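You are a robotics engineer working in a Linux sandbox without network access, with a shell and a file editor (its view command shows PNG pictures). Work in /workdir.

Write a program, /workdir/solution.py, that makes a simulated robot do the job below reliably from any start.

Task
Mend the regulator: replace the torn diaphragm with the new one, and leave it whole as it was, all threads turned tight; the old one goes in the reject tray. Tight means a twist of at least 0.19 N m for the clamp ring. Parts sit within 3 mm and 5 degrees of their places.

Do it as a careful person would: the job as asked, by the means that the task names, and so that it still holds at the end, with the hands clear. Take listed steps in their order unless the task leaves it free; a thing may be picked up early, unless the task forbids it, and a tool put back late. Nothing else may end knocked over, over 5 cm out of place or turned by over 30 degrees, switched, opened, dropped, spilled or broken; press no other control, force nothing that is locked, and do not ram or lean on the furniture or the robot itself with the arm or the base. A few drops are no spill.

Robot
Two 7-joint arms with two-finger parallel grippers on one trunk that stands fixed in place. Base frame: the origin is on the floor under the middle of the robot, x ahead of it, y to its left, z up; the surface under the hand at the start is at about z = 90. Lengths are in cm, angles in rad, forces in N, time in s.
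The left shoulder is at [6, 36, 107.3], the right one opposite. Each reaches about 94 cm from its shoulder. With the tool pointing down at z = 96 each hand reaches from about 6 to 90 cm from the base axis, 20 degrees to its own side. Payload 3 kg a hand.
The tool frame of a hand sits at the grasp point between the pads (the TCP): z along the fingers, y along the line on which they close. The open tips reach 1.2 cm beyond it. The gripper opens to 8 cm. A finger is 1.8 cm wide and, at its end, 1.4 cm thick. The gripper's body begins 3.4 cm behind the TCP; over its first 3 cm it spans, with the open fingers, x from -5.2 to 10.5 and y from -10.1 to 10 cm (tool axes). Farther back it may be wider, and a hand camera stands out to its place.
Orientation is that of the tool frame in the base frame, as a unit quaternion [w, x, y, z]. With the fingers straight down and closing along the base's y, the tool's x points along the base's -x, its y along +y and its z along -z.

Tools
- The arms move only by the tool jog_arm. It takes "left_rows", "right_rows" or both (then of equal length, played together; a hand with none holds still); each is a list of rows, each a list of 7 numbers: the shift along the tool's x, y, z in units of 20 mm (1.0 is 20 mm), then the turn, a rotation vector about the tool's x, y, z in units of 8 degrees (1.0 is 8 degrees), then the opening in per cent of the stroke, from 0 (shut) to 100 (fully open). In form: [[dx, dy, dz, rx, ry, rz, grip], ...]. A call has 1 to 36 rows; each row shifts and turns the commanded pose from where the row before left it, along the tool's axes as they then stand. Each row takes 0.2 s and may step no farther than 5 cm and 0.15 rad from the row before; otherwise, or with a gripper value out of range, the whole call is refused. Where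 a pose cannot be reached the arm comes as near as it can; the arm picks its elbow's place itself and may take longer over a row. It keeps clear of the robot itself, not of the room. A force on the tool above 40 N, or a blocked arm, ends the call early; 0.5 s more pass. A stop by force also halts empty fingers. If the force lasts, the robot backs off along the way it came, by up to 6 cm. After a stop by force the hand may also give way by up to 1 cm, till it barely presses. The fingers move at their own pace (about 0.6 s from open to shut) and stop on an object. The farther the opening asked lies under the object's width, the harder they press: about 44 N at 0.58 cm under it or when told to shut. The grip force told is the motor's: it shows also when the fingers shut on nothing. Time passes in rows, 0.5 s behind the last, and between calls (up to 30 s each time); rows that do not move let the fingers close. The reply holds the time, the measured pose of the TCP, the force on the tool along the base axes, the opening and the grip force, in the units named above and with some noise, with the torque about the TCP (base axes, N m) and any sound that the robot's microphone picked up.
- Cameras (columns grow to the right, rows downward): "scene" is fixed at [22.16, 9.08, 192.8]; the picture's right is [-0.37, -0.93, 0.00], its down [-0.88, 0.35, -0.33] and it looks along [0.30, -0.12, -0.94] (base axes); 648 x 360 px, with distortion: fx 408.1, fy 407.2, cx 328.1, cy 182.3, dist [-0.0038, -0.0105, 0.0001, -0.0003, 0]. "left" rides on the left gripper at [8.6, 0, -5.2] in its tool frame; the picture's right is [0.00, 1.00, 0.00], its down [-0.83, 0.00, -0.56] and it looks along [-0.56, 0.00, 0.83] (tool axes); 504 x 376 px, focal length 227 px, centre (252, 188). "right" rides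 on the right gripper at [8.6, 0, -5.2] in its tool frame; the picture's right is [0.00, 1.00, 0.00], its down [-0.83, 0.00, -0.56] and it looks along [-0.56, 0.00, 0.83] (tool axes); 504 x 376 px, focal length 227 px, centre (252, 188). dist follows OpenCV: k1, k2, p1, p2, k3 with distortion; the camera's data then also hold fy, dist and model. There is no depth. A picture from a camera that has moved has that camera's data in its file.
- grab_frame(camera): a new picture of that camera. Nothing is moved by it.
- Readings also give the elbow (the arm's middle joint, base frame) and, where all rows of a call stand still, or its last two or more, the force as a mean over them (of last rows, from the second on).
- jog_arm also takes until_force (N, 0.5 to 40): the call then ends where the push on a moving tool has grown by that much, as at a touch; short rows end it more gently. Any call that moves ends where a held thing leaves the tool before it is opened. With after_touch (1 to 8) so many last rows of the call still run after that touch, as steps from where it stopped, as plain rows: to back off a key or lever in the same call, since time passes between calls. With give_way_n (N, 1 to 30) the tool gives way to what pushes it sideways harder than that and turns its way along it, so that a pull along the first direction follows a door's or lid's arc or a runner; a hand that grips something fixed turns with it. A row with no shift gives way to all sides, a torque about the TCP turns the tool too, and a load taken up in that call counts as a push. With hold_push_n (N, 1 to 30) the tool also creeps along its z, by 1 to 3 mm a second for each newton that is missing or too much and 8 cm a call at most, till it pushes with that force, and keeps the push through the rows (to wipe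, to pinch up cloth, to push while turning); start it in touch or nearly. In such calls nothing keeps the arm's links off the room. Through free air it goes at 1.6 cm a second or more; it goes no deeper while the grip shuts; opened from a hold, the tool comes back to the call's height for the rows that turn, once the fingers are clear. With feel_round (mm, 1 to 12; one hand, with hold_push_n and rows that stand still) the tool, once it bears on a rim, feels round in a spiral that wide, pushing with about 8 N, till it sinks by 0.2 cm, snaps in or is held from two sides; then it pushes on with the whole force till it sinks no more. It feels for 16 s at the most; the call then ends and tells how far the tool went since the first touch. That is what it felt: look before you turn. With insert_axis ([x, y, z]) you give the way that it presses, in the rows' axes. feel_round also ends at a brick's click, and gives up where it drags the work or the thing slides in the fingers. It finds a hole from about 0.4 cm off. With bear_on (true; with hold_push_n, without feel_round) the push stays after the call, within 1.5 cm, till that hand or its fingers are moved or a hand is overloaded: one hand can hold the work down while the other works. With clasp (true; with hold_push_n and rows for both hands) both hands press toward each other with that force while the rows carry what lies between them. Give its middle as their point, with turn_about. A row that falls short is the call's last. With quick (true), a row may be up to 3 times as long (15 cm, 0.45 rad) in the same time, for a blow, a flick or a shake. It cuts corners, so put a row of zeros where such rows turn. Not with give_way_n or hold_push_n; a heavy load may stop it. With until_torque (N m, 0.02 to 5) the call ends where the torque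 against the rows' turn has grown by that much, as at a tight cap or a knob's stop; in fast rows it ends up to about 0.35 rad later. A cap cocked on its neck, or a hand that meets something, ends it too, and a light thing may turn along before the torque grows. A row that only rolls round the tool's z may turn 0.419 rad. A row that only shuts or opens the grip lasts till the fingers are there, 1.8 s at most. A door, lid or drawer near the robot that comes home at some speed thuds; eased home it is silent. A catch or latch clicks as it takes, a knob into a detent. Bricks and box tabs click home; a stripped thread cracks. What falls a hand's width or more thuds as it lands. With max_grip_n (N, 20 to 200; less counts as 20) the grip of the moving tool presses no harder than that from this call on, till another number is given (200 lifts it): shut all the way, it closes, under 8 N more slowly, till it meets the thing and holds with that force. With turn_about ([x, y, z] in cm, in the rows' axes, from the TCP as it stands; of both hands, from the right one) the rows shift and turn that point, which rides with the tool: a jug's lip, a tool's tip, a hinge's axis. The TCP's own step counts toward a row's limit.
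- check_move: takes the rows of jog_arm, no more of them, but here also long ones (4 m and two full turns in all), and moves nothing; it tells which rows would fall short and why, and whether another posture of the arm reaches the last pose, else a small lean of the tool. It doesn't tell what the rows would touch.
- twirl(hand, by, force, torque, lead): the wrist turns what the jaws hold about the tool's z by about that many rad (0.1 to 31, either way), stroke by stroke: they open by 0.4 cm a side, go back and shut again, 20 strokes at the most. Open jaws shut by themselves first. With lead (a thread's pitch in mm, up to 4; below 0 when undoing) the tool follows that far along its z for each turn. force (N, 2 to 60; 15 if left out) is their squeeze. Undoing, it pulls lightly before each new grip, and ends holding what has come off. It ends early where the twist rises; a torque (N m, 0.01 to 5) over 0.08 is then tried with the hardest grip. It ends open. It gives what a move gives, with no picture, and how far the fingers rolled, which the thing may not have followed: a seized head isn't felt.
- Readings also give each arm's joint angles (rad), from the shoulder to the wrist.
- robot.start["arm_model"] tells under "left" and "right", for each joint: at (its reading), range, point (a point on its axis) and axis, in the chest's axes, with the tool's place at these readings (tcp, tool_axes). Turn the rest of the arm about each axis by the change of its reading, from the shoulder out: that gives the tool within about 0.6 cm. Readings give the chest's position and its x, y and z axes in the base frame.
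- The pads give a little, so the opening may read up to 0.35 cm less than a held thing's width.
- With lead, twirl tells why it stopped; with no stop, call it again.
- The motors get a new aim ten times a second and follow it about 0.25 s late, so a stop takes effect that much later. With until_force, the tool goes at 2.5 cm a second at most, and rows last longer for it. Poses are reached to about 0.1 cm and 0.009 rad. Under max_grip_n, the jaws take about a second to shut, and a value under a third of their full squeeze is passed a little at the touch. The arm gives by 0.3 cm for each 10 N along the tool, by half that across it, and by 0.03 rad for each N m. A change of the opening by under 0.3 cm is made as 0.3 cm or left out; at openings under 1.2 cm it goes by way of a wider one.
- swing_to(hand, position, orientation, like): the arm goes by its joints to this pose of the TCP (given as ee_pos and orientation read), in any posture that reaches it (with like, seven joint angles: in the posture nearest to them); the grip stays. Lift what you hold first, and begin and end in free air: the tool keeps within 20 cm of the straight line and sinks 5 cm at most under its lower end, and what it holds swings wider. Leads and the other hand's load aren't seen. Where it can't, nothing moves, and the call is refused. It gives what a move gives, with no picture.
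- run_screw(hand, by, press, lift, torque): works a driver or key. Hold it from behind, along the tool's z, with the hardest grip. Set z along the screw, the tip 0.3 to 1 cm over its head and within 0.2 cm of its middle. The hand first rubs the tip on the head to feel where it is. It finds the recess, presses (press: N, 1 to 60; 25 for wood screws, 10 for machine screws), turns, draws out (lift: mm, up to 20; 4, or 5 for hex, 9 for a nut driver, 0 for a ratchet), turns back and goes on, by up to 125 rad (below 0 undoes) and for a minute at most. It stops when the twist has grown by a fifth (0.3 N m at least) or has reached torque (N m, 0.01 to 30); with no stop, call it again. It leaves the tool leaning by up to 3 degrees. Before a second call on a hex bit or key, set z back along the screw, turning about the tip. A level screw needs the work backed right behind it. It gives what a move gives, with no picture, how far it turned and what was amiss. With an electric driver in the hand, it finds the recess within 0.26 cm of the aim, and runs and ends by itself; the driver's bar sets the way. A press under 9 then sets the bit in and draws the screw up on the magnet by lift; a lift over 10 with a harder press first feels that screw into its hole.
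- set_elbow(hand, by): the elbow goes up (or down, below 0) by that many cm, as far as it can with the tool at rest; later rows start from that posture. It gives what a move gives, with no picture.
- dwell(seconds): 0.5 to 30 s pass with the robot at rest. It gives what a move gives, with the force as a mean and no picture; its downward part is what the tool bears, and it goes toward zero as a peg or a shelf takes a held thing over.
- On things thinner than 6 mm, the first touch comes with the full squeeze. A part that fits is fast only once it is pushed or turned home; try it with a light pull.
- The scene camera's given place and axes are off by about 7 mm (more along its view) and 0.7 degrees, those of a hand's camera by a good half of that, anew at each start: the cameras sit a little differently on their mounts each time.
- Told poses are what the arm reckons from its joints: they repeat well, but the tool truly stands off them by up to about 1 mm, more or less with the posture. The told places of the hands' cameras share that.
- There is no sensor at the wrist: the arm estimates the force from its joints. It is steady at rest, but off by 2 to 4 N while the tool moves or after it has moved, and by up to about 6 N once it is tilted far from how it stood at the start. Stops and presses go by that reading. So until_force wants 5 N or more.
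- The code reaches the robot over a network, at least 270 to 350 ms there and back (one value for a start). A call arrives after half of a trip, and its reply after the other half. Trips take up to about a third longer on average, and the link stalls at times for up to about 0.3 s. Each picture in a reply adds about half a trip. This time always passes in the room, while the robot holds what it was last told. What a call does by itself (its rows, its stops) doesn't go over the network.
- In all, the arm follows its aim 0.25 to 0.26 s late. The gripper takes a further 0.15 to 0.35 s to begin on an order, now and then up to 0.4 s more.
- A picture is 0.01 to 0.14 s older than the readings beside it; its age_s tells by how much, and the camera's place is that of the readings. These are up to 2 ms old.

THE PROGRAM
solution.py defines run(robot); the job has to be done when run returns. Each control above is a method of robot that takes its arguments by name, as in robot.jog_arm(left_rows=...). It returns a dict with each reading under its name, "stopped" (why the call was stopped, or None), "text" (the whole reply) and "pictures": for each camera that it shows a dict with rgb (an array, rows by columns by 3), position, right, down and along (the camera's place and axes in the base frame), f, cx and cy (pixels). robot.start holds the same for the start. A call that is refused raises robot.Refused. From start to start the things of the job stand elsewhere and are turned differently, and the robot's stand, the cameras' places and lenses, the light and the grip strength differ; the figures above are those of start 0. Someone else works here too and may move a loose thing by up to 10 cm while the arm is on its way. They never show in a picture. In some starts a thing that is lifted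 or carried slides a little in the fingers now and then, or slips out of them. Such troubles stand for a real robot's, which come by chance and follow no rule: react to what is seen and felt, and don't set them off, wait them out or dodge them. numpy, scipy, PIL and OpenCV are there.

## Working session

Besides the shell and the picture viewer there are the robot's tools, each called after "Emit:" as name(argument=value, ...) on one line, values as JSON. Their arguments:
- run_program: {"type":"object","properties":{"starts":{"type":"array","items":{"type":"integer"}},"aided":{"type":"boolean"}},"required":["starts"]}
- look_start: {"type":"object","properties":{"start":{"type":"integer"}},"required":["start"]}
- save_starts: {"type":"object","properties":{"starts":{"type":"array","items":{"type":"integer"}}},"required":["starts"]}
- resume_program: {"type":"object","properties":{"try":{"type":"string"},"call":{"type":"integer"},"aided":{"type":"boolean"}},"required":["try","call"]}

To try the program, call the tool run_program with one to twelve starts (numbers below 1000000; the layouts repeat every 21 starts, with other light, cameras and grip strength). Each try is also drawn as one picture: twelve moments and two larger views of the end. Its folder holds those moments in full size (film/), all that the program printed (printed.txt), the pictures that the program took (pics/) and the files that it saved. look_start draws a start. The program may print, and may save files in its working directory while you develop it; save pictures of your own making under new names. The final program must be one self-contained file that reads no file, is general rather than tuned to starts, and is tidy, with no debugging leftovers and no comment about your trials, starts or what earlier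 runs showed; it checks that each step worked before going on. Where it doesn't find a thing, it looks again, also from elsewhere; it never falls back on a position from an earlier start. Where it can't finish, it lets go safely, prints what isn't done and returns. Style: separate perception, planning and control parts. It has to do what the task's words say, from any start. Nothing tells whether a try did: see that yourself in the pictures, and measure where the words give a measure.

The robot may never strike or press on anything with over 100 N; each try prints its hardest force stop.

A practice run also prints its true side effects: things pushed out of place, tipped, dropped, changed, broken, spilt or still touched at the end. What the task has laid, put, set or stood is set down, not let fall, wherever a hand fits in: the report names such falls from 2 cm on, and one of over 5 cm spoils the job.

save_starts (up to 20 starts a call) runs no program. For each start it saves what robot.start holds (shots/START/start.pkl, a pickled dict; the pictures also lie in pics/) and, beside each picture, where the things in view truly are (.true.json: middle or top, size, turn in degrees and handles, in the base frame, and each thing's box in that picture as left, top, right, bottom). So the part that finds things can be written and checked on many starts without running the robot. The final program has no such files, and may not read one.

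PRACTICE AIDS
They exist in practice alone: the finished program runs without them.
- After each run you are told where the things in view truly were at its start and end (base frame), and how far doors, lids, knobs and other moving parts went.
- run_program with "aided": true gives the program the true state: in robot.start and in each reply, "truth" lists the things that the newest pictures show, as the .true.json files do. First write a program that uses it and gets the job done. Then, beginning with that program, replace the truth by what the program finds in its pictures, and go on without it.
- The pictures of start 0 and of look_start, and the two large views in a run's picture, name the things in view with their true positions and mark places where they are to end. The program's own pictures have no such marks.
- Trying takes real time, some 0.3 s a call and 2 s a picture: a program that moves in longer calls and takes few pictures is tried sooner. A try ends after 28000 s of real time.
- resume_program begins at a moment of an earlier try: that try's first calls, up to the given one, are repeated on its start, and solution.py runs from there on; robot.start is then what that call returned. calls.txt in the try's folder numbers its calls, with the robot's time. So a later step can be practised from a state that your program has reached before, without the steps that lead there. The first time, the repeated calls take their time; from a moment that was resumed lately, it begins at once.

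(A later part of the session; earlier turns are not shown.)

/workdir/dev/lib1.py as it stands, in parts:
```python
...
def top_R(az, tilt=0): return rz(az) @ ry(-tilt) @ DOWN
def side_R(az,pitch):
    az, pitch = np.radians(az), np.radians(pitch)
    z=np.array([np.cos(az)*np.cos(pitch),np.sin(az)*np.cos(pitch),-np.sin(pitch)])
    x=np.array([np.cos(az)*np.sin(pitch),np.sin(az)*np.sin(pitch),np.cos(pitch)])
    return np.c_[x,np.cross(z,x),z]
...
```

```bash
mkdir -p /workdir/src && cd /workdir/src && cat > a_head.py <<'EOF'
"""Replace the torn diaphragm of a pressure regulator.

The left hand turns the clamp ring from the side and takes the old diaphragm to the tray.
The right hand lifts the parts off, sets them on the bench and puts them back.
Lengths are in cm and angles in degrees, in the robot's base frame.
"""
from dataclasses import dataclass, field

import cv2
import numpy as np
from scipy.optimize import least_squares
from scipy.spatial.transform import Rotation

# ======================================================================================
# Geometry and the things of the job
# ======================================================================================

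BENCH = 90.0
UP = np.array([0.0, 0.0, 1.0])


class Unfinished(Exception):
    """The job cannot go on."""


def unit(vector):
    return vector / np.linalg.norm(vector)


def turn(axis, degrees):
    return Rotation.from_rotvec(np.radians(degrees) * np.asarray(axis, float)).as_matrix()


def heading(degrees):
    return np.array([np.cos(np.radians(degrees)), np.sin(np.radians(degrees)), 0.0])


def bearing(vector):
    return float(np.degrees(np.arctan2(vector[1], vector[0])))


def angle_between(a, b):
    return float(np.degrees(np.arccos(np.clip(np.dot(a, b), -1.0, 1.0))))


def at_height(point, z):
    return np.array([point[0], point[1], z])


def from_above(azimuth, tilt=0.0):
    """Tool pointing down, its camera looking along the azimuth; tilt swings the fingers that way."""
    return turn(UP, azimuth) @ turn([0, 1, 0], -tilt) @ np.diag([-1.0, 1.0, -1.0])


def from_side(azimuth, pitch):
    """Tool pointing along the azimuth and down by the pitch, its camera on top."""
    return from_above(azimuth + 180.0, pitch - 90.0)


@dataclass
class Pose:
    """Place of a round part: the middle of its foot and the direction of its axis."""
    foot: np.ndarray
    axis: np.ndarray = field(default_factory=UP.copy)

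    @property
    def tilt(self):
        return angle_between(self.axis, UP)

    def point(self, height):
        return self.foot + height * self.axis

    def to_tool(self, position, rotation):
        return Pose(rotation.T @ (self.foot - position), rotation.T @ self.axis)

    def to_base(self, position, rotation):
        return Pose(position + rotation @ self.foot, rotation @ self.axis)
EOF
cat > /workdir/dev/sk_parts.py <<'EOF'

@dataclass(frozen=True)
class Part:
    name: str
    height: float
    radius: float
    seat: float       # height of its foot over the bench when it is in the regulator
    grip: float       # height of the grasp point over its foot
    width: float      # what the jaws read when they hold it
    hover: float = 7.5

BONNET = Part("regulator bonnet", 8.3, 3.0, 7.8, 5.35, 3.72, 12.5)
PLATE = Part("spring plate", 2.0, 1.35, 10.8, 1.3, 2.7, 6.0)
WIDE = Part("wide spring", 3.4, 1.35, 8.0, 3.3, 2.7, 8.0)
THIN = Part("thin spring", 3.1, 0.75, 8.25, 1.8, 1.52)
TORN = Part("torn diaphragm", 1.9, 2.2, 7.6, 2.05, 0.75)
NEW = Part("new diaphragm", 1.9, 2.2, 7.6, 2.05, 0.75)
EOF
cat > /workdir/dev/sk_rest.py <<'EOF'

# ---------------- planning
SHOULDER = {"left": np.array([6.0, 36.0, 107.3]), "right": np.array([6.0, -36.0, 107.3])}
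WRIST_REACH = 68.5

def outward(side, point):
    return bearing(point - SHOULDER[side])

def within_reach(side, position, rotation, limit=WRIST_REACH):
    along = rotation[:, 2]
    flange = position - 20.7 * along - SHOULDER[side]
    across = flange - along * (flange @ along)
    return np.linalg.norm(flange - 8.8 * unit(across)) <= limit

def hand_boxes(opening):
    boxes = [((-5.2, -10.4, -12.0), (5.2, 10.4, -3.4)), ((5.2, -4.5, -10.0), (10.5, 4.5, -3.6)), ((-6.0, -6.0, -30.0), (6.0, 6.0, -12.0))]
    for low, high, thick in ((-0.6, 1.2, 1.4), (-2.0, -0.6, 2.6), (-3.4, -2.0, 3.8)):
        boxes.append(((-0.9, opening / 2, low), (0.9, opening / 2 + thick, high)))
        boxes.append(((-0.9, -opening / 2 - thick, low), (0.9, -opening / 2, high)))
    return np.array(boxes)

def clearance(position, rotation, opening, points):
    boxes = hand_boxes(opening)
    local = ((points - position) @ rotation)[:, None, :]
    outside = np.maximum(boxes[:, 0] - local, local - boxes[:, 1])
    gaps = np.linalg.norm(np.maximum(outside, 0), axis=2) + np.minimum(outside.max(axis=2), 0)
    return gaps.min()

def box_points(centre, azimuth, half_x, half_y, top, step=1.5):
    xs = np.linspace(-half_x, half_x, int(2 * half_x / step) + 2)
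    ys = np.linspace(-half_y, half_y, int(2 * half_y / step) + 2)
    grid = np.array([(x, y, top) for x in xs for y in ys])
    return grid @ turn(UP, azimuth).T + at_height(centre, BENCH)

def part_points(part, pose):
    around = np.array([heading(a) for a in range(0, 360, 45)]) * part.radius
    height = 4.8 if part is WIDE else part.height
    return np.vstack([pose.point(h) + around for h in np.linspace(0, height, int(height / 2) + 2)])

def leaflet_points(centre, azimuth):
    grid = np.array([(-9.65 * (1 - s), y, 26.5 * s) for s in np.linspace(0, 1, 12) for y in np.linspace(-21, 21, 22)])
    return grid @ turn(UP, azimuth).T + at_height(centre, BENCH)

class Layout:
    def __init__(self):
        self.axis = None; self.fixed = []; self.parts = {}
    def obstacles(self, but=None, regulator=True):
        points = list(self.fixed)
        if regulator:
            points += [box_points(self.axis, 0, 5.5, 7.5, 1.6), box_points(self.axis, 0, 1.2, 6.0, 6.2), box_points(self.axis, 0, 5.2, 2.1, 7.2), box_points(self.axis, 0, 3, 3, 7.2)]
        points += [part_points(part, pose) for part, pose in self.parts.items() if part is not but and (regulator or pose.foot[2] < BENCH + 5)]
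        return np.vstack(points)

def best_azimuth(side, position, tilt, opening, points, hover):
    best = None
    ahead = outward(side, position)
    for offset in sorted(range(-100, 101, 10), key=abs):
        rotation = from_above(ahead + offset, tilt)
        if not (within_reach(side, position, rotation) and within_reach(side, position + hover * UP, rotation)): continue
        gap = min(clearance(position + h * UP, rotation, opening, points) for h in (0, hover / 2, hover))
        score = min(gap, 2.5) - abs(offset) / 200
        if best is None or score > best[0]: best = (score, gap, rotation)
    return best

def choose_spot(layout, part, tilt, sides=('right',)):
    points = layout.obstacles(but=part)
    low = points[points[:, 2] < BENCH + 9]
    best = None
    for dx in np.arange(-9, 4, 2.0):
        for dy in np.arange(-46, 20, 2.0):
            spot = at_height(layout.axis + [dx, dy, 0], BENCH)
            room = np.linalg.norm((low - spot)[:, :2], axis=1).min() - part.radius
            if room < 2.5: continue
            others = [np.linalg.norm((pose.foot - spot)[:2]) - (14.5 if BONNET in (part, other) else 9.0) for other, pose in layout.parts.items() if other is not part and pose.foot[2] < BENCH + 5]
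            score = min(room, 6) + 2 * min(others + [0]) - np.hypot(dx, dy) * (0.02 if part is BONNET else 0.08)
            if best is not None and score + 5 < best[0]: continue
            plans = [best_azimuth(side, spot + part.grip * UP, tilt if side == 'right' else 0, part.width + 2, points, part.hover - part.grip) for side in sides]
            if any(plan is None for plan in plans): continue
            score += 2 * min(plan[0] for plan in plans)
            if best is None or score > best[0]: best = (score, spot, plans[0][2])
    return best

# ---------------- control
class Arm:
    def __init__(self, robot, side):
        self.robot, self.side, self.reply = robot, side, robot.start
        self.opening = 8.0
        self.aim = (self.position, self.rotation)
    def _reading(self, name): return np.array(self.reply[f"{self.side}_{name}"], float)
    @property
    def position(self): return self._reading("ee_pos")
    @property
    def rotation(self): return Rotation.from_quat(np.roll(self._reading("orientation"), -1)).as_matrix()
    @property
    def force(self): return self._reading("force")
    @property
    def torque(self): return self._reading("ft_torque")
    @property
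    def width(self): return float(self._reading("gripper_width"))
    def follow(self, poses, **options):
        for first in range(0, len(poses), 36):
            rows = []
            position, rotation = self.aim
            for goal, facing in poses[first:first + 36]:
                shift = np.round(rotation.T @ (goal - position), 2)
                twist = np.round(Rotation.from_matrix(rotation.T @ facing).as_rotvec(), 4)
                rows.append([float(v) for v in (*shift / 2.0, *np.degrees(twist) / 8.0, self.opening / 0.08)])
                position, rotation = position + rotation @ shift, rotation @ Rotation.from_rotvec(twist).as_matrix()
            self.reply = self.robot.jog_arm(**{f"{self.side}_rows": rows}, **options)
            self.aim = (position, rotation)
            if self.reply["stopped"]:
                self.aim = (self.position, self.rotation)
                return self.reply["stopped"]
        return None
    def move(self, goal, facing=None, step=3.0, **options):
        position, rotation = self.aim
        twist = np.zeros(3) if facing is None else Rotation.from_matrix(rotation.T @ facing).as_rotvec()
        count = int(max(1, np.ceil(np.linalg.norm(goal - position) / step), np.ceil(np.linalg.norm(twist) / 0.13)))
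        poses = [(position + (goal - position) * s, rotation @ Rotation.from_rotvec(twist * s).as_matrix()) for s in np.arange(1, count + 1) / count]
        stop = self.follow(poses, **options)
        if stop and 'until_force' not in options: print('STOP', self.side, stop[:90], self.position, self.width)
        if not stop and np.linalg.norm(self.position - goal) > 0.5: print('SHORT', self.side, goal, self.position)
        return stop
    def jaws(self, opening, **options):
        self.opening = min(opening, 8.0)
        self.follow([self.aim], **options)
    def swing(self, goal, facing, like):
        quaternion = np.roll(Rotation.from_matrix(facing).as_quat(), 1)
        self.reply = self.robot.swing_to(hand=self.side, position=[float(v) for v in goal], orientation=[float(v) for v in quaternion], like=like)
        self.aim = (goal, facing)
    def look(self, tag):
        self.reply = self.robot.grab_frame(camera=self.side)
        LOG.append(dict(tag=tag, side=self.side, pic=self.reply['pictures'][self.side], p=self.position, R=self.rotation, w=self.width, truth=self.reply.get('truth'), t=self.reply['time']))
        return {t['name']: t for t in self.reply['truth'] if 'centre' in t}

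import pickle
LOG = []
np.set_printoptions(precision=2, suppress=True, linewidth=200)
def tpose(t): return Pose(np.array([*t['centre'][:2], t['foot_top_z'][0]]))
def tstr(T, *names): return ' | '.join('%s %s z%s t%s' % (n[:6], T[n]['centre'][:2], T[n]['foot_top_z'][0], T[n]['tilt']) for n in names if n in T)
REST = {'left': np.array([42., 40, 125]), 'right': np.array([42., -45, 125])}
SIDE_POSTURE = [0.44, 0.4, 0.41, 1.96, -1.57, 1.06, -0.94]
TOP_POSTURE = [0.134, -0.312, 0.115, 1.737, 0.035, 1.717, 0.248]

class Job:
    def __init__(s, robot):
        s.robot = robot; s.L = Arm(robot, 'left'); s.R = Arm(robot, 'right'); s.lay = Layout()
    def rest(s, a):
        a.move(at_height(a.aim[0], max(a.aim[0][2], 112)))
        a.move(REST[a.side], from_above(0))
    def survey(s):
        s.rest(s.L)
        T = {}
        for i, p in enumerate(([52, -20, 124], [56, -2, 124])):
            s.R.move(np.array(p, float), from_above(0)); T.update(s.R.look('survey%d' % i))
        lay = s.lay
        lay.axis = at_height(T['regulator bonnet']['centre'], BENCH)
        lay.fixed = [leaflet_points(T['leaflet']['centre'], T['leaflet']['yaw'] + 90), box_points(T['reject tray']['centre'], 0, 5.5, 7, 3)]
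        lay.parts[NEW] = tpose(T[NEW.name]); lay.parts[BONNET] = tpose(T[BONNET.name])
        top = at_height(lay.axis, 110.3)
        s.tilt = next(t for t in (0, 5, 10, 15, 20) if within_reach('right', top, from_above(outward('right', top), t)))
        s.seatR = best_azimuth('right', at_height(top, 99.65), s.tilt, 5, lay.obstacles(regulator=False), 10.6)
        print('axis', lay.axis, 'tilt', s.tilt, 'gap', s.seatR[1], 'new', lay.parts[NEW].foot); s.seatR = s.seatR[2]
    def calibrate(s):
        a = s.R; knob = at_height(s.lay.axis, 106.1); out = outward('right', knob)
        for az, off in ((0, (0, 0, 10)), (-75, (0, 0, 4)), (-35, (-3, 0, 6)), (0, (0, 0, 4)), (35, (2, 3, 6)), (75, (0, 0, 4)), (20, (0, -5, 8))):
            p = knob + turn(UP, out + az) @ np.array(off, float)
            R = next(r for r in (turn(heading(out - 90), t) @ from_above(out + az) for t in range(0, 50, 5)) if within_reach('right', p, r))
            a.move(p, R); a.look('cal')
        s.rest(a)
    def at(s, az, z, back=0.0):
        R = from_side(az, 25)
        return at_height(s.lay.axis, z) - R[:, 2] * 0.34 - heading(az) * back, R
    def enter(s, z):
        a = s.L; c = at_height(s.lay.axis, z)
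        a.move(c + [-15, 18, 26], from_above(0))
        a.swing(c + [-8, -3, 15], from_side(20, 25), SIDE_POSTURE)
        for az, dz, back in ((20, 8, 8.5), (50, 3, 7), (15, 3, 5), (-20, 3, 7), (15, 0.5, 8)):
            a.move(*s.at(az, z + dz, back)); a.look('side')
        a.jaws(7.4)
        a.move(*s.at(15, z), step=1.5)
        s.az = 15
    def leave(s):
        a = s.L; c = at_height(s.lay.axis, 99)
        a.jaws(7.6)
        s.arc(20, a.aim[0][2] - 0.14)
        a.move(*s.at(20, 99.6, 8), step=1.5); a.look('side')
        a.move(c + [-10, -4, 17])
        a.swing(c + [-15, 25, 26], from_above(0), TOP_POSTURE)
    def arc(s, to, z, **options):
        n = int(np.ceil(abs(to - s.az) / 6)) or 1
        stop = s.L.follow([s.at(az, z) for az in np.linspace(s.az, to, n + 1)[1:]], **options)
        s.az = bearing(s.L.aim[1][:, 2])
        return stop
    def undo(s):
        a = s.L; s.enter(98.8); total = 0
        for k in range(20):
            z = 98.8 + 0.15 * total / 360
            s.arc(-20, z); a.jaws(0, max_grip_n=25); e0 = (a.position - a.aim[0]) @ a.rotation[:, 1]
            stop = s.arc(50, z + 0.03); total += 70; e1 = (a.position - a.aim[0]) @ a.rotation[:, 1]
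            lag = None
            if stop or np.linalg.norm(a.position - a.aim[0]) > 0.4: print('undo trouble', stop, a.position, a.aim[0])
            if k >= 12:
                z0 = a.position[2]; F0 = a.force[2]
                a.follow([s.at(50, z + d) for d in (0.25, 0.5, 0.5, 0.5)]); lag = a.aim[0][2] - a.position[2]
                print(' undo', k, 'ey %.2f %.2f' % (e0, e1), 'lag %.2f rise %.2f' % (lag, a.position[2] - z0), 'dF %.1f F %.1f' % (a.force[2] - F0, a.force[2]), tstr(a.look('x'), 'clamp ring', BONNET.name)); LOG.pop()
                free = a.force[2] > -5
                a.follow([s.at(50, z + d) for d in (0.25, 0.0)])
            a.jaws(7.4)
            if k >= 12 and free: break
        s.leave(); s.rest(a)
    def tighten(s):
        a = s.L; s.enter(99.25); total = 0
        for k in range(20):
            z = 99.25 - 0.15 * total / 360
            s.arc(50, z); a.jaws(0, max_grip_n=25)
            stop = s.arc(-20, z - 0.08, until_torque=0.3); total += 50 - s.az
            if stop:
                T0 = a.torque[2]; tq = []
                for i in range(5):
                    if s.az < -24: break
                    s.arc(s.az - 4, z - 0.05); tq.append(a.torque[2])
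                print(' tight', k, round(total), stop[:50], T0, tq, tstr(a.look('x'), 'clamp ring', BONNET.name)); LOG.pop()
            a.jaws(7.4)
            if stop and len(tq) >= 3 and np.median(tq) > 0.25: break
        s.leave()
    def travel(s, a, p, R, z):
        z = max(z, p[2])
        stop = a.move(at_height(a.aim[0], max(z, a.aim[0][2])), step=2) or a.move(at_height(p, z), R) or (a.move(p, R) if z > p[2] + 0.01 else None)
        return stop
    def safe(s, foot_below_tcp):
        return max(pose.foot[2] + (4.8 if part is WIDE else part.height) for part, pose in list(s.lay.parts.items()) + [(NEW, Pose(UP * 96.5))] if part is not s.held) + 1.2 + foot_below_tcp
    held = None
    def pick(s, a, part, R):
        pose = s.lay.parts[part]
        a.opening = min(8, part.width + 3.0)
        for i in range(3):
            s.travel(a, pose.foot + part.hover * UP, R, s.safe(1.2) if i == 0 else 0)
            T = a.look('hover ' + part.name); new = tpose(T[part.name]); moved = np.linalg.norm(new.foot - pose.foot)
            pose = s.lay.parts[part] = new
            if moved < 0.5: break
            print('MOVED', part.name, moved, new.foot)
            if new.foot[2] < 95: R = best_azimuth(a.side, pose.point(part.grip), s.tilt if a is s.R else 0, part.width + 2, s.lay.obstacles(but=part), part.hover - part.grip)[2]
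        a.jaws(part.width + 2.0)
        a.move(pose.point(part.grip), R, step=1.2)
        a.jaws(0, max_grip_n=200)
        T = a.look('grip ' + part.name)
        s.held = part; s.hold = pose.to_tool(a.position, a.rotation); s.hold.foot[1] = 0
        print('pick', part.name, 'w', a.width, 'e', a.position - a.aim[0], 'F', a.force, tstr(T, part.name))
        if abs(a.width - part.width) > 0.3: raise Unfinished('width')
        if a.move(a.aim[0] + 3 * UP, step=0.7): s.lost(a)
        return R
    def lost(s, a):
        a.look('lost'); a.move(a.aim[0] + [-4, 0, 8]); T = a.look('lost')
        raise Unfinished('LOST ' + tstr(T, s.held.name, PLATE.name))
    def put(s, a, part, foot, R):
        goal = foot - R @ s.hold.foot
        over = max(3.2, 5.9 if part is BONNET and foot[2] > 95 else 0, 4.2 if part is WIDE and foot[2] > 95 else 0)
        if s.travel(a, goal + over * UP, R, s.safe(part.grip + 0.2)): s.lost(a)
        T = a.look('held ' + part.name)
        now = tpose(T[part.name]).to_tool(a.position, a.rotation)
        if np.linalg.norm(now.foot - s.hold.foot) > 0.2 or T[part.name]['tilt'] > 2:
            print('SLID', part.name, now.foot - s.hold.foot, 'w', a.width, tstr(T, part.name, PLATE.name)); s.hold = now; goal = foot - R @ s.hold.foot
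        def miss(): return at_height(s.hold.to_base(a.position, a.rotation).foot - foot, 0)
        m0 = miss(); goal = goal - m0
        stop = a.move(goal - 0.15 * UP, R, step=0.3, until_force=9)
        left = s.hold.to_base(a.position, a.rotation).foot - foot
        print('put', part.name, 'miss0', m0[:2], 'left', left, 'F', a.force, (stop or '')[:60])
        a.look('down ' + part.name)
        a.jaws(part.width + 2.0); s.held = None
        a.move(foot + part.hover * UP, step=1.5)
        T = a.look('placed ' + part.name)
        print('   ->', tstr(T, part.name, *([PLATE.name, THIN.name] if part is WIDE else ['clamp ring'] if part is BONNET else [])))
        s.lay.parts[part] = tpose(T[part.name]) if part.name in T else Pose(foot)
    def do(s):
        s.survey(); s.calibrate(); s.undo()
        lay, a = s.lay, s.R
        for part in (WIDE, THIN, TORN): lay.parts[part] = Pose(lay.axis + part.seat * UP)
        a.move(at_height(lay.axis, 116) - 8 * heading(outward('right', lay.axis)), s.seatR)
        facing = {}
        for part in (BONNET, WIDE, THIN, TORN):
            _, spot, facing[part] = choose_spot(lay, part, s.tilt, ('right', 'left') if part is TORN else ('right',))
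            print('spot', part.name, spot - lay.axis, 'az', round(bearing(-facing[part][:, 0])))
            s.pick(a, part, s.seatR); s.put(a, part, spot, facing[part])
        s.travel(a, lay.axis + (7.6 + 7.5) * UP, s.seatR, 105); a.look('empty')
        for part in (NEW, THIN, WIDE, BONNET):
            plan = best_azimuth('right', lay.parts[part].point(part.grip), s.tilt, part.width + 2, lay.obstacles(but=part), part.hover - part.grip)
            print('gap %.1f az %.0f' % (plan[1], bearing(-plan[2][:, 0])), end=' ')
            s.pick(a, part, facing[part] if part is BONNET else plan[2]); s.put(a, part, lay.axis + part.seat * UP, s.seatR)
        a.move(a.aim[0] + [-8, -4, 4]); s.rest(a)
        s.tighten()
        a = s.L; T = a.look('tray')
        plan = best_azimuth('left', lay.parts[TORN].point(2.05), 0, 2.75, lay.obstacles(but=TORN), 5.5)
        s.pick(a, TORN, plan[2])
        tray = at_height(T['reject tray']['centre'], 90.4)
        s.travel(a, tray + [0, 0, 13], from_above(0), 0); T = a.look('tray2'); tray = at_height(T['reject tray']['centre'], 90.4)
        s.safe = lambda x: 0
        s.put(a, TORN, tray, from_above(0))
        s.rest(a)

def run(robot):
    job = Job(robot)
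    try: job.do()
    except Unfinished as e: print('UNFINISHED', e)
    finally: pickle.dump(LOG, open('log.pkl', 'wb'))
EOF
cd /workdir; cat src/a_head.py dev/sk_parts.py dev/sk_rest.py > solution.py; python3 -c "
import solution as S, numpy as np, sys
sys.path.insert(0,'dev')
from lib1 import side_R, top_R
print(np.abs(S.from_side(20,25)-side_R(20,25)).max(), np.abs(S.from_above(20,25)-top_R(20,25)).max())
print((S.turn(S.heading(-90),20)@S.from_above(0))[:,2])
"
```

```text
3.3306690738754696e-16 0.0
[ 0.34  0.   -0.94]
```

Emit:
run_program(starts=[1,2], aided=true)

```text
start 1: the program crashed; ended at 6 s after 4 calls; force stops 0; side effects: none; picture: runs/019_start1/film.png
truly, at the start (base frame, cm): new diaphragm middle [50.6, -19.1, 90.9], turned -43.0 degrees; regulator bonnet middle [60.0, -3.0, 102.0], turned -90.0 degrees; clamp ring middle [60.0, -3.0, 98.4], turned -90.0 degrees; reject tray top [53.0, 22.0, 90.4], turned -90.0 degrees; reject tray middle [53.0, 22.0, 91.5], turned -90.0 degrees; leaflet middle [78.6, -14.7, 103.3], turned -103.0 degrees
truly, at the end (base frame, cm): new diaphragm middle [50.6, -19.1, 90.9], turned -43.0 degrees; regulator bonnet middle [60.0, -3.0, 102.0], turned -90.0 degrees; clamp ring middle [60.0, -3.0, 98.4], turned -90.0 degrees; reject tray top [53.0, 22.0, 90.4], turned -90.0 degrees; leaflet middle [78.6, -14.7, 103.3], turned -103.0 degrees; reject tray middle [53.0, 22.0, 91.5], turned -90.0 degrees; brass test block middle [70.0, 45.0, 91.8], turned -110.0 degrees; cylinder piston middle [71.0, 34.0, 91.5], turned -90.0 degrees
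Traceback (most recent call last):
  File "solution.py", line 397, in run
    try: job.do()
         ~~~~~~^^
  File "solution.py", line 370, in do
    s.survey(); s.calibrate(); s.undo()
    ~~~~~~~~^^
  File "solution.py", line 249, in survey
    s.R.move(np.array(p, float), from_above(0)); T.update(s.R.look('survey%d' % i))
                                                          ~~~~~~~~^^^^^^^^^^^^^^^^
  File "solution.py", line 227, in look
    LOG.append(dict(tag=tag, side=self.side, pic=self.reply['pictures'][self.side], p=self.position, R=self.rotation, w=self.width, truth=self.reply.get('truth'), t=self.reply['time']))
                                                                                      ^^^^^^^^^^^^^
  File "solution.py", line 185, in position
    def position(self): return self._reading("ee_pos")
                               ~~~~~~~~~~~~~^^^^^^^^^^
  File "solution.py", line 183, in _reading
    def _reading(self, name): return np.array(self.reply[f"{self.side}_{name}"], float)
                                              ~~~~~~~~~~^^^^^^^^^^^^^^^^^^^^^^^
KeyError: 'right_ee_pos'

start 2: the program crashed; ended at 6 s after 4 calls; force stops 0; side effects: none; picture: runs/019_start2/film.png
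truly, at the start (base frame, cm): new diaphragm middle [64.4, -12.2, 90.9], turned 167.0 degrees; regulator bonnet middle [60.0, 2.0, 102.0], turned -90.0 degrees; clamp ring middle [60.0, 2.0, 98.4], turned -90.0 degrees; reject tray top [53.0, 27.0, 90.4], turned -90.0 degrees; reject tray middle [53.0, 27.0, 91.5], turned -90.0 degrees; leaflet middle [80.7, -23.3, 103.3], turned -91.0 degrees; cylinder piston middle [71.0, 39.0, 91.5], turned -90.0 degrees
truly, at the end (base frame, cm): new diaphragm middle [64.4, -12.2, 90.9], turned 167.0 degrees; regulator bonnet middle [60.0, 2.0, 102.0], turned -90.0 degrees; clamp ring middle [60.0, 2.0, 98.4], turned -90.0 degrees; reject tray top [53.0, 27.0, 90.4], turned -90.0 degrees; leaflet middle [80.7, -23.3, 103.3], turned -91.0 degrees; reject tray middle [53.0, 27.0, 91.5], turned -90.0 degrees; cylinder piston middle [71.0, 39.0, 91.5], turned -90.0 degrees; brass test block middle [70.0, 50.0, 91.8], turned -110.0 degrees
Traceback (most recent call last):
  File "solution.py", line 397, in run
    try: job.do()
         ~~~~~~^^
  File "solution.py", line 370, in do
    s.survey(); s.calibrate(); s.undo()
    ~~~~~~~~^^
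  File "solution.py", line 249, in survey
    s.R.move(np.array(p, float), from_above(0)); T.update(s.R.look('survey%d' % i))
                                                          ~~~~~~~~^^^^^^^^^^^^^^^^
  File "solution.py", line 227, in look
    LOG.append(dict(tag=tag, side=self.side, pic=self.reply['pictures'][self.side], p=self.position, R=self.rotation, w=self.width, truth=self.reply.get('truth'), t=self.reply['time']))
                                                                                      ^^^^^^^^^^^^^
  File "solution.py", line 185, in position
    def position(self): return self._reading("ee_pos")
                               ~~~~~~~~~~~~~^^^^^^^^^^
  File "solution.py", line 183, in _reading
    def _reading(self, name): return np.array(self.reply[f"{self.side}_{name}"], float)
                                              ~~~~~~~~~~^^^^^^^^^^^^^^^^^^^^^^^
KeyError: 'right_ee_pos'
```

```bash
cd /workdir; python3 - <<'EOF'
import pickle
d=pickle.load(open('runs/011_start0/torn0.pkl','rb'))
print({k:v for k,v in d['pic'].items() if k!='rgb'}); print(d['p'],d['R'])
s=pickle.load(open('shots/3/start.pkl','rb'))
print({k:v for k,v in s['pictures']['right'].items() if k!='rgb'}, s['right_orientation'], s['right_ee_pos'])
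EOF
python3 - <<'EOF'
import re
p='/workdir/dev/sk_rest.py'
s=open(p).read()
s=s.replace("""        self.reply = self.robot.grab_frame(camera=self.side)
        LOG.append(dict(tag=tag, side=self.side, pic=self.reply['pictures'][self.side], p=self.position, R=self.rotation, w=self.width, truth=self.reply.get('truth'), t=self.reply['time']))
        return {t['name']: t for t in self.reply['truth'] if 'centre' in t}""","""        rep = self.robot.grab_frame(camera=self.side)
        LOG.append(dict(tag=tag, side=self.side, pic=rep['pictures'][self.side], p=self.position, R=self.rotation, w=self.width, truth=rep.get('truth'), t=self.reply['time']))
        return {t['name']: t for t in rep['truth'] if 'centre' in t}""")
open(p,'w').write(s)
EOF
cat src/a_head.py dev/sk_parts.py dev/sk_rest.py > solution.py
```

```text
{'position': array([ 53.76,  -2.96, 107.61]), 'right': array([ 0.0055,  1.    , -0.0012]), 'down': array([ 0.8277, -0.0038,  0.5611]), 'along': array([ 0.5611, -0.0041, -0.8277]), 'f': 227.1, 'cx': 252.0, 'cy': 188.0, 'age_s': 0.119}
[ 62.47  -3.03 102.42] [[-0.999966    0.00799786 -0.00200796]
 [ 0.00800186  0.999966   -0.00199196]
 [ 0.00199196 -0.00200796 -0.999996  ]]
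{'position': array([ 54.31, -26.45, 131.19]), 'right': array([ 4.e-04,  1.e+00, -2.e-04]), 'down': array([ 8.268e-01, -2.000e-04,  5.625e-01]), 'along': array([ 5.625e-01, -5.000e-04, -8.268e-01]), 'f': 227.1, 'cx': 252.0, 'cy': 188.0, 'age_s': 0.101} [0.0, 0.0, 1.0, 0.0] [62.92, -26.44, 126.0]
```

Emit:
run_program(starts=[1,2], aided=true)

```text
start 1: the program crashed; ended at 292 s after 150 calls; force stops 0; side effects: reg button is still touched; picture: runs/020_start1/film.png
truly, at the start (base frame, cm): new diaphragm middle [50.6, -19.1, 90.9], turned -43.0 degrees; regulator bonnet middle [60.0, -3.0, 102.0], turned -90.0 degrees; clamp ring middle [60.0, -3.0, 98.4], turned -90.0 degrees; reject tray top [53.0, 22.0, 90.4], turned -90.0 degrees; reject tray middle [53.0, 22.0, 91.5], turned -90.0 degrees; leaflet middle [78.6, -14.7, 103.3], turned -103.0 degrees
truly, at the end (base frame, cm): new diaphragm middle [50.6, -19.1, 90.9], turned -43.0 degrees; thin spring middle [60.0, -3.0, 99.8], turned -90.0 degrees; wide spring middle [60.0, -3.1, 99.7], turned -90.0 degrees; spring plate middle [62.9, -47.0, 97.0], turned -132.0 degrees; regulator bonnet middle [55.0, -33.0, 94.1], turned -117.0 degrees; clamp ring middle [55.0, -33.0, 90.7], turned -77.0 degrees; torn diaphragm middle [60.0, -3.0, 98.5], turned -90.0 degrees; reject tray top [53.0, 22.0, 90.4], turned -90.0 degrees; leaflet middle [78.6, -14.7, 103.3], turned -103.0 degrees; reject tray middle [53.0, 22.0, 91.5], turned -90.0 degrees; brass test block middle [70.0, 45.0, 91.8], turned -110.0 degrees; cylinder piston middle [71.0, 34.0, 91.5], turned -90.0 degrees
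axis [60. -3. 90.] tilt 0 gap 4.628638989656484 new [ 50.6 -19.1  90. ]
 undo 12 ey 0.02 0.00 lag 0.49 rise 0.00 dF -18.1 F -19.0 clamp  [60.0, -3.0] z98.1 t0 | regula [60.0, -3.0] z97.8 t0
 undo 13 ey -0.00 0.01 lag 0.53 rise 0.00 dF -10.1 F -9.2 clamp  [60.0, -3.0] z98.1 t0 | regula [60.0, -3.0] z97.8 t0
 undo 14 ey 0.01 0.03 lag 0.47 rise 0.01 dF -9.9 F -9.6 clamp  [60.0, -3.0] z98.1 t0 | regula [60.0, -3.0] z97.8 t0
 undo 15 ey 0.02 -0.03 lag -0.05 rise 0.51 dF -1.3 F -0.5 clamp  [60.0, -3.0] z98.6 t1 | regula [60.0, -3.0] z97.8 t0
spot regulator bonnet [ -5. -30.   0.] az 4
pick regulator bonnet w 3.72 e [-0.01  0.01  0.  ] F [-0.3 -0.1 -0.1] regula [60.0, -3.0] z97.8 t0
put regulator bonnet miss0 [-0.05  0.04] left [ 0.01  0.02 -0.01] F [-1.  -1.   3.3] 
   -> regula [55.0, -33.0] z90.0 t0 | clamp  [55.0, -33.0] z90.0 t0
spot wide spring [  3. -44.   0.] az -11
pick wide spring w 2.79 e [-0.04  0.01 -0.03] F [0.1 0.3 0. ] wide s [60.0, -3.1] z98.0 t0
Traceback (most recent call last):
  File "solution.py", line 397, in run
    try: job.do()
         ~~~~~~^^
  File "solution.py", line 378, in do
    s.pick(a, part, s.seatR); s.put(a, part, spot, facing[part])
                              ~~~~~^^^^^^^^^^^^^^^^^^^^^^^^^^^^^
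  File "solution.py", line 355, in put
    now = tpose(T[part.name]).to_tool(a.position, a.rotation)
                ~^^^^^^^^^^^
KeyError: 'wide spring'

start 2: the program crashed; ended at 283 s after 150 calls; force stops 0; side effects: reg button is still touched; picture: runs/020_start2/film.png
truly, at the start (base frame, cm): new diaphragm middle [64.4, -12.2, 90.9], turned 167.0 degrees; regulator bonnet middle [60.0, 2.0, 102.0], turned -90.0 degrees; clamp ring middle [60.0, 2.0, 98.4], turned -90.0 degrees; reject tray top [53.0, 27.0, 90.4], turned -90.0 degrees; reject tray middle [53.0, 27.0, 91.5], turned -90.0 degrees; leaflet middle [80.7, -23.3, 103.3], turned -91.0 degrees; cylinder piston middle [71.0, 39.0, 91.5], turned -90.0 degrees
truly, at the end (base frame, cm): new diaphragm middle [64.4, -12.2, 90.9], turned 167.0 degrees; thin spring middle [60.0, 2.0, 99.8], turned -90.0 degrees; wide spring middle [60.0, 2.0, 99.7], turned -90.0 degrees; spring plate middle [63.0, -28.0, 97.0], turned -127.0 degrees; regulator bonnet middle [51.0, -18.1, 94.1], turned -103.0 degrees; clamp ring middle [51.0, -18.0, 90.7], turned -64.0 degrees; torn diaphragm middle [60.0, 2.0, 98.5], turned -90.0 degrees; reject tray top [53.0, 27.0, 90.4], turned -90.0 degrees; leaflet middle [80.7, -23.3, 103.3], turned -91.0 degrees; reject tray middle [53.0, 27.0, 91.5], turned -90.0 degrees; cylinder piston middle [71.0, 39.0, 91.5], turned -90.0 degrees; brass test block middle [70.0, 50.0, 91.8], turned -110.0 degrees
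truly, parts that move: first cupboard right door turns from 0 (shut) to 100 (open) degrees: 0 at the start, 0 to 0 on the way, 0 at the end
axis [60.  2. 90.] tilt 0 gap 5.664737360533152 new [ 64.4 -12.2  90. ]
 undo 12 ey 0.09 0.00 lag 0.48 rise 0.01 dF -11.0 F -10.3 clamp  [60.0, 2.0] z98.1 t0 | regula [60.0, 2.0] z97.8 t0
 undo 13 ey 0.07 0.03 lag 0.47 rise 0.01 dF -11.6 F -9.4 clamp  [60.0, 2.0] z98.1 t0 | regula [60.0, 2.0] z97.8 t0
 undo 14 ey 0.08 0.02 lag 0.43 rise 0.00 dF -9.3 F -8.3 clamp  [60.0, 2.0] z98.1 t0 | regula [60.0, 2.0] z97.8 t0
 undo 15 ey 0.08 -0.05 lag 0.02 rise 0.43 dF -2.2 F 0.2 clamp  [60.0, 2.1] z98.6 t0 | regula [60.0, 2.1] z97.8 t0
spot regulator bonnet [ -9. -20.   0.] az 22
pick regulator bonnet w 3.73 e [ 0.03 -0.04 -0.01] F [ 0.1  1.1 -1.1] regula [60.0, 2.1] z97.8 t0
put regulator bonnet miss0 [0.02 0.05] left [-0.03 -0.06 -0.02] F [1.1 2.6 2.2] 
   -> regula [51.0, -18.1] z90.0 t0 | clamp  [51.0, -18.0] z90.0 t0
spot wide spring [  3. -30.   0.] az -2
pick wide spring w 2.81 e [-0.02 -0.03  0.02] F [-0.3  1.1  0.6] wide s [60.0, 2.0] z98.0 t0
Traceback (most recent call last):
  File "solution.py", line 397, in run
    try: job.do()
         ~~~~~~^^
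  File "solution.py", line 378, in do
    s.pick(a, part, s.seatR); s.put(a, part, spot, facing[part])
                              ~~~~~^^^^^^^^^^^^^^^^^^^^^^^^^^^^^
  File "solution.py", line 355, in put
    now = tpose(T[part.name]).to_tool(a.position, a.rotation)
                ~^^^^^^^^^^^
KeyError: 'wide spring'
```

```bash
cd /workdir; ls -la --time-style=full-iso runs/020_start1 runs/020_start2 | cut -c30-; python3 - <<'EOF'
from PIL import Image
import pickle
a=Image.open('runs/011_start0/plate_under.png').rotate(180)
L=pickle.load(open('runs/020_start1/log.pkl','rb'))
print([l['tag'] for l in L])
b=Image.fromarray(L[-2]['pic']['rgb']).rotate(180); c=Image.fromarray(L[-1]['pic']['rgb']).rotate(180)
d=Image.open('runs/009_start0/plate_put.png').rotate(180)
W=Image.new('RGB',(1512,1128))
W.paste(a.resize((756,564),Image.LANCZOS),(0,0))
W.paste(b.crop((126,20,378,208)).resize((756,564),Image.LANCZOS),(756,0))
W.paste(c.crop((126,20,378,208)).resize((756,564),Image.LANCZOS),(0,564))
W.paste(d.crop((126,20,378,208)).resize((756,564),Image.LANCZOS),(756,564))
W.save('/tmp/m.png')
EOF
```

```text
 4096 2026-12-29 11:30:30.836595086 +0000 .
 4096 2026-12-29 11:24:23.592579596 +0000 ..
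 2915 1970-01-01 00:00:00.000000000 +0000 calls.txt
 4096 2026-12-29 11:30:30.764595083 +0000 film
32846 1970-01-01 00:00:00.000000000 +0000 film.png
14474 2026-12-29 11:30:09.744594196 +0000 log.pkl
 4096 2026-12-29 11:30:09.724859198 +0000 pics
 1620 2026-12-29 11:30:09.744594196 +0000 printed.txt
20442 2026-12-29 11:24:23.598175999 +0000 solution.py



 4096 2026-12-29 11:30:28.420594984 +0000 .
 4096 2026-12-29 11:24:23.592579596 +0000 ..
 2914 1970-01-01 00:00:00.000000000 +0000 calls.txt
 4096 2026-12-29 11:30:28.312594980 +0000 film
05082 1970-01-01 00:00:00.000000000 +0000 film.png
15471 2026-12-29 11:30:06.852594074 +0000 log.pkl
 4096 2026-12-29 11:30:06.830819458 +0000 pics
 1605 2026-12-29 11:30:06.852594074 +0000 printed.txt
20442 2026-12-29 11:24:23.459683850 +0000 solution.py
['survey0', 'survey1', 'cal', 'cal', 'cal', 'cal', 'cal', 'cal', 'cal', 'side', 'side', 'side', 'side', 'side', 'side', 'hover regulator bonnet', 'grip regulator bonnet', 'held regulator bonnet', 'down regulator bonnet', 'placed regulator bonnet', 'hover wide spring', 'grip wide spring', 'held wide spring']
```

View /tmp/m.png

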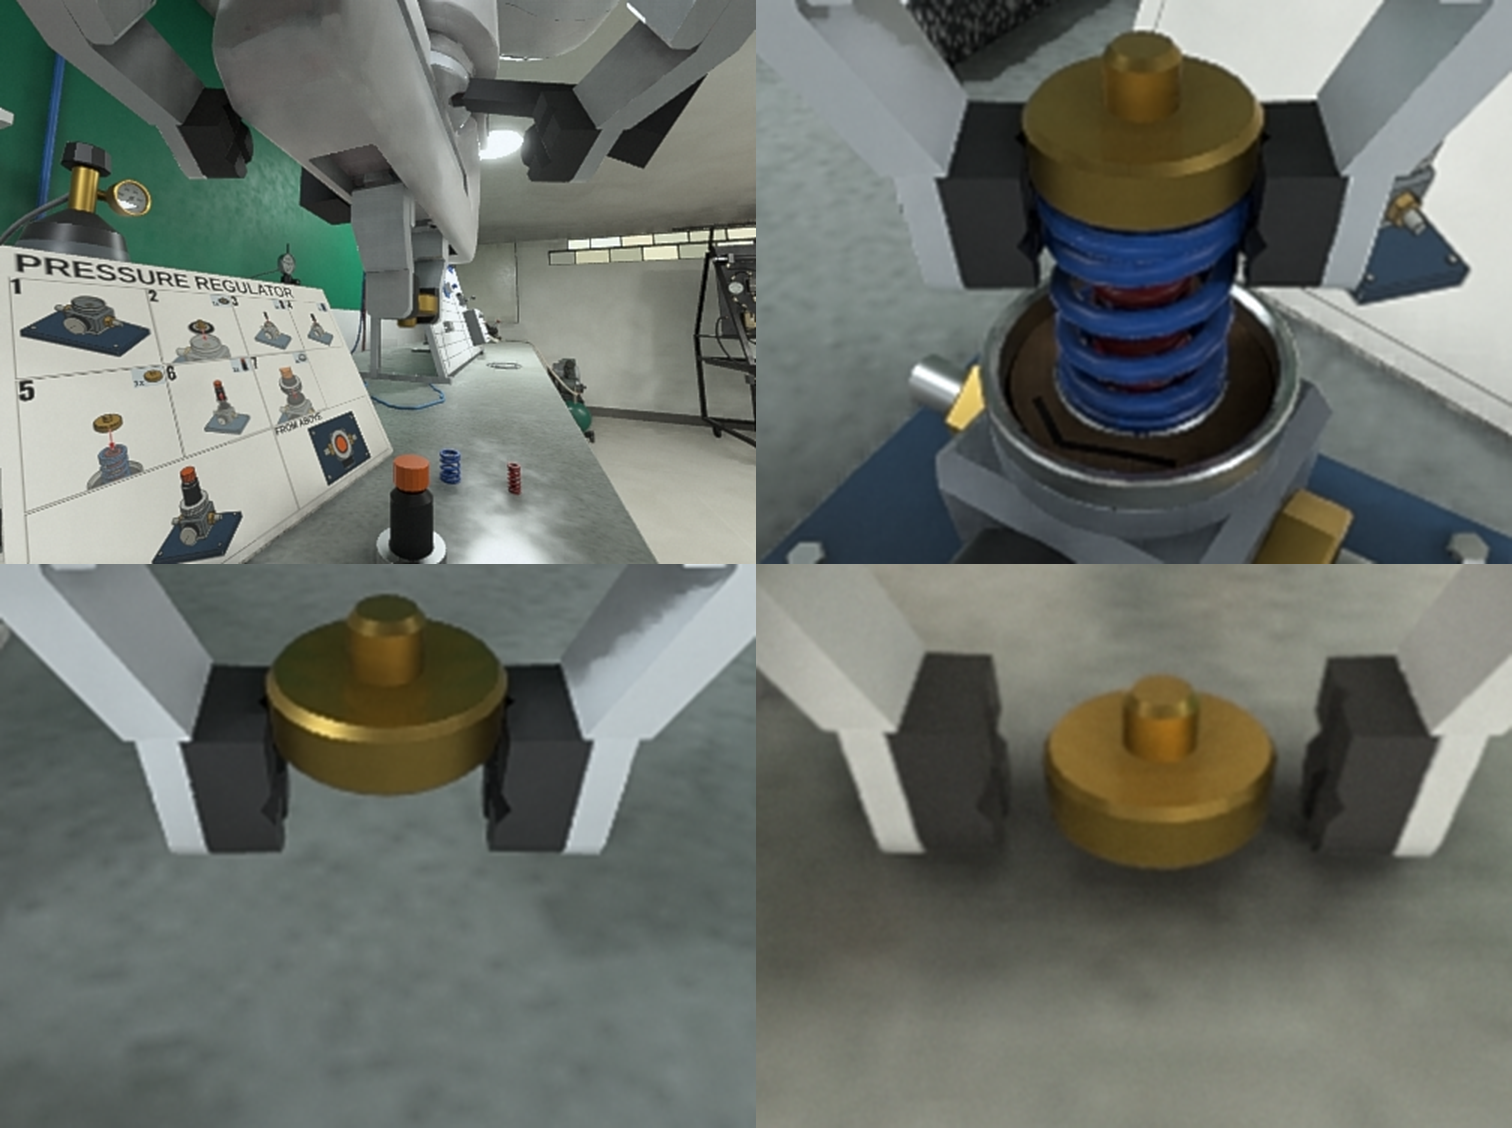

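```bash
cd /workdir; python3 - <<'EOF'
from PIL import Image
import pickle
a=Image.open('runs/011_start0/plate_under.png').rotate(180)
b=Image.open('runs/011_start0/torn_under.png').rotate(180)
c=Image.open('runs/011_start0/bonnet_under.png').rotate(180)
W=Image.new('RGB',(1500,500))
W.paste(a.crop((250,170,310,230)).resize((500,500),Image.BICUBIC),(0,0))
W.paste(b.crop((230,160,330,260)).resize((500,500),Image.BICUBIC),(500,0))
W.paste(c.crop((200,150,360,310)).resize((500,500),Image.BICUBIC),(1000,0))
W.save('/tmp/m.png')
EOF
```

```text
(no output)
```

View /tmp/m.png

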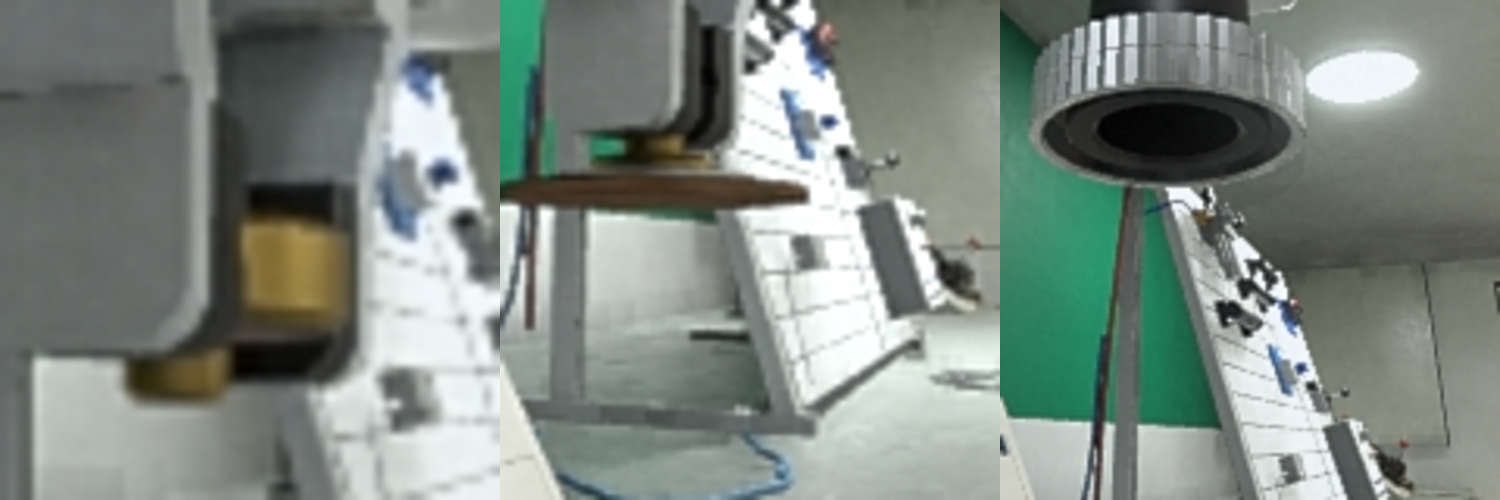

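```bash
cd /workdir; python3 - <<'EOF'
p='/workdir/dev/sk_parts.py'
s=open(p).read()
s=s.replace('8.0, 3.3, 2.7, 8.0)','8.0, 1.9, 2.7, 8.0)')
open(p,'w').write(s)
p='/workdir/dev/sk_rest.py'
s=open(p).read()
a=s.index('def choose_spot'); b=s.index('# ---------------- control')
s=s[:a]+'''def choose_spot(layout, part, tilt, sides=('right',)):
    points = layout.obstacles(but=part)
    low = points[points[:, 2] < BENCH + 9]
    spots = []
    for dx in np.arange(-9, 4, 2.0):
        for dy in np.arange(-46, 20, 2.0):
            spot = at_height(layout.axis + [dx, dy, 0], BENCH)
            room = np.linalg.norm((low - spot)[:, :2], axis=1).min() - part.radius
            far = abs(np.hypot(dx, dy) - (38 if part is BONNET else 0))
            if room >= 2.5: spots.append((min(room, 5) - 0.08 * far, spot))
    best = None
    for score, spot in sorted(spots, key=lambda s: -s[0]):
        if best is not None and score + 5 <= best[0]: break
        plans = [best_azimuth(side, spot + part.grip * UP, tilt if side == 'right' else 0, part.width + 2, points, part.hover - part.grip) for side in sides]
        if any(plan is None for plan in plans): continue
        new = layout.parts[NEW].point(NEW.grip)
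        after = best_azimuth('right', new, tilt, 2.75, np.vstack([layout.obstacles(but=NEW), part_points(part, Pose(spot))]), 5.5)[0]
        before = best_azimuth('right', new, tilt, 2.75, layout.obstacles(but=NEW), 5.5)[0]
        score += 2 * min(plan[0] for plan in plans) + 2 * (after - before)
        if best is None or score > best[0]: best = (score, spot, plans[0][2])
    return best

'''+s[b:]
s=s.replace("""        now = tpose(T[part.name]).to_tool(a.position, a.rotation)
        if np""","""        if part.name not in T: s.lost(a)
        now = tpose(T[part.name]).to_tool(a.position, a.rotation)
        if np""")
s=s.replace("if k >= 12:","if k >= 14:").replace("if k >= 12 and","if k >= 14 and")
s=s.replace("over = max(3.2, 5.9 if part is BONNET and foot[2] > 95 else 0, 4.2 if part is WIDE and foot[2] > 95 else 0)","over = 2.0 if foot[2] < 95 else {BONNET: 6.1, WIDE: 4.2}.get(part, 2.2)")
open(p,'w').write(s)
EOF
cat src/a_head.py dev/sk_parts.py dev/sk_rest.py > solution.py
```

```text
(no output)
```

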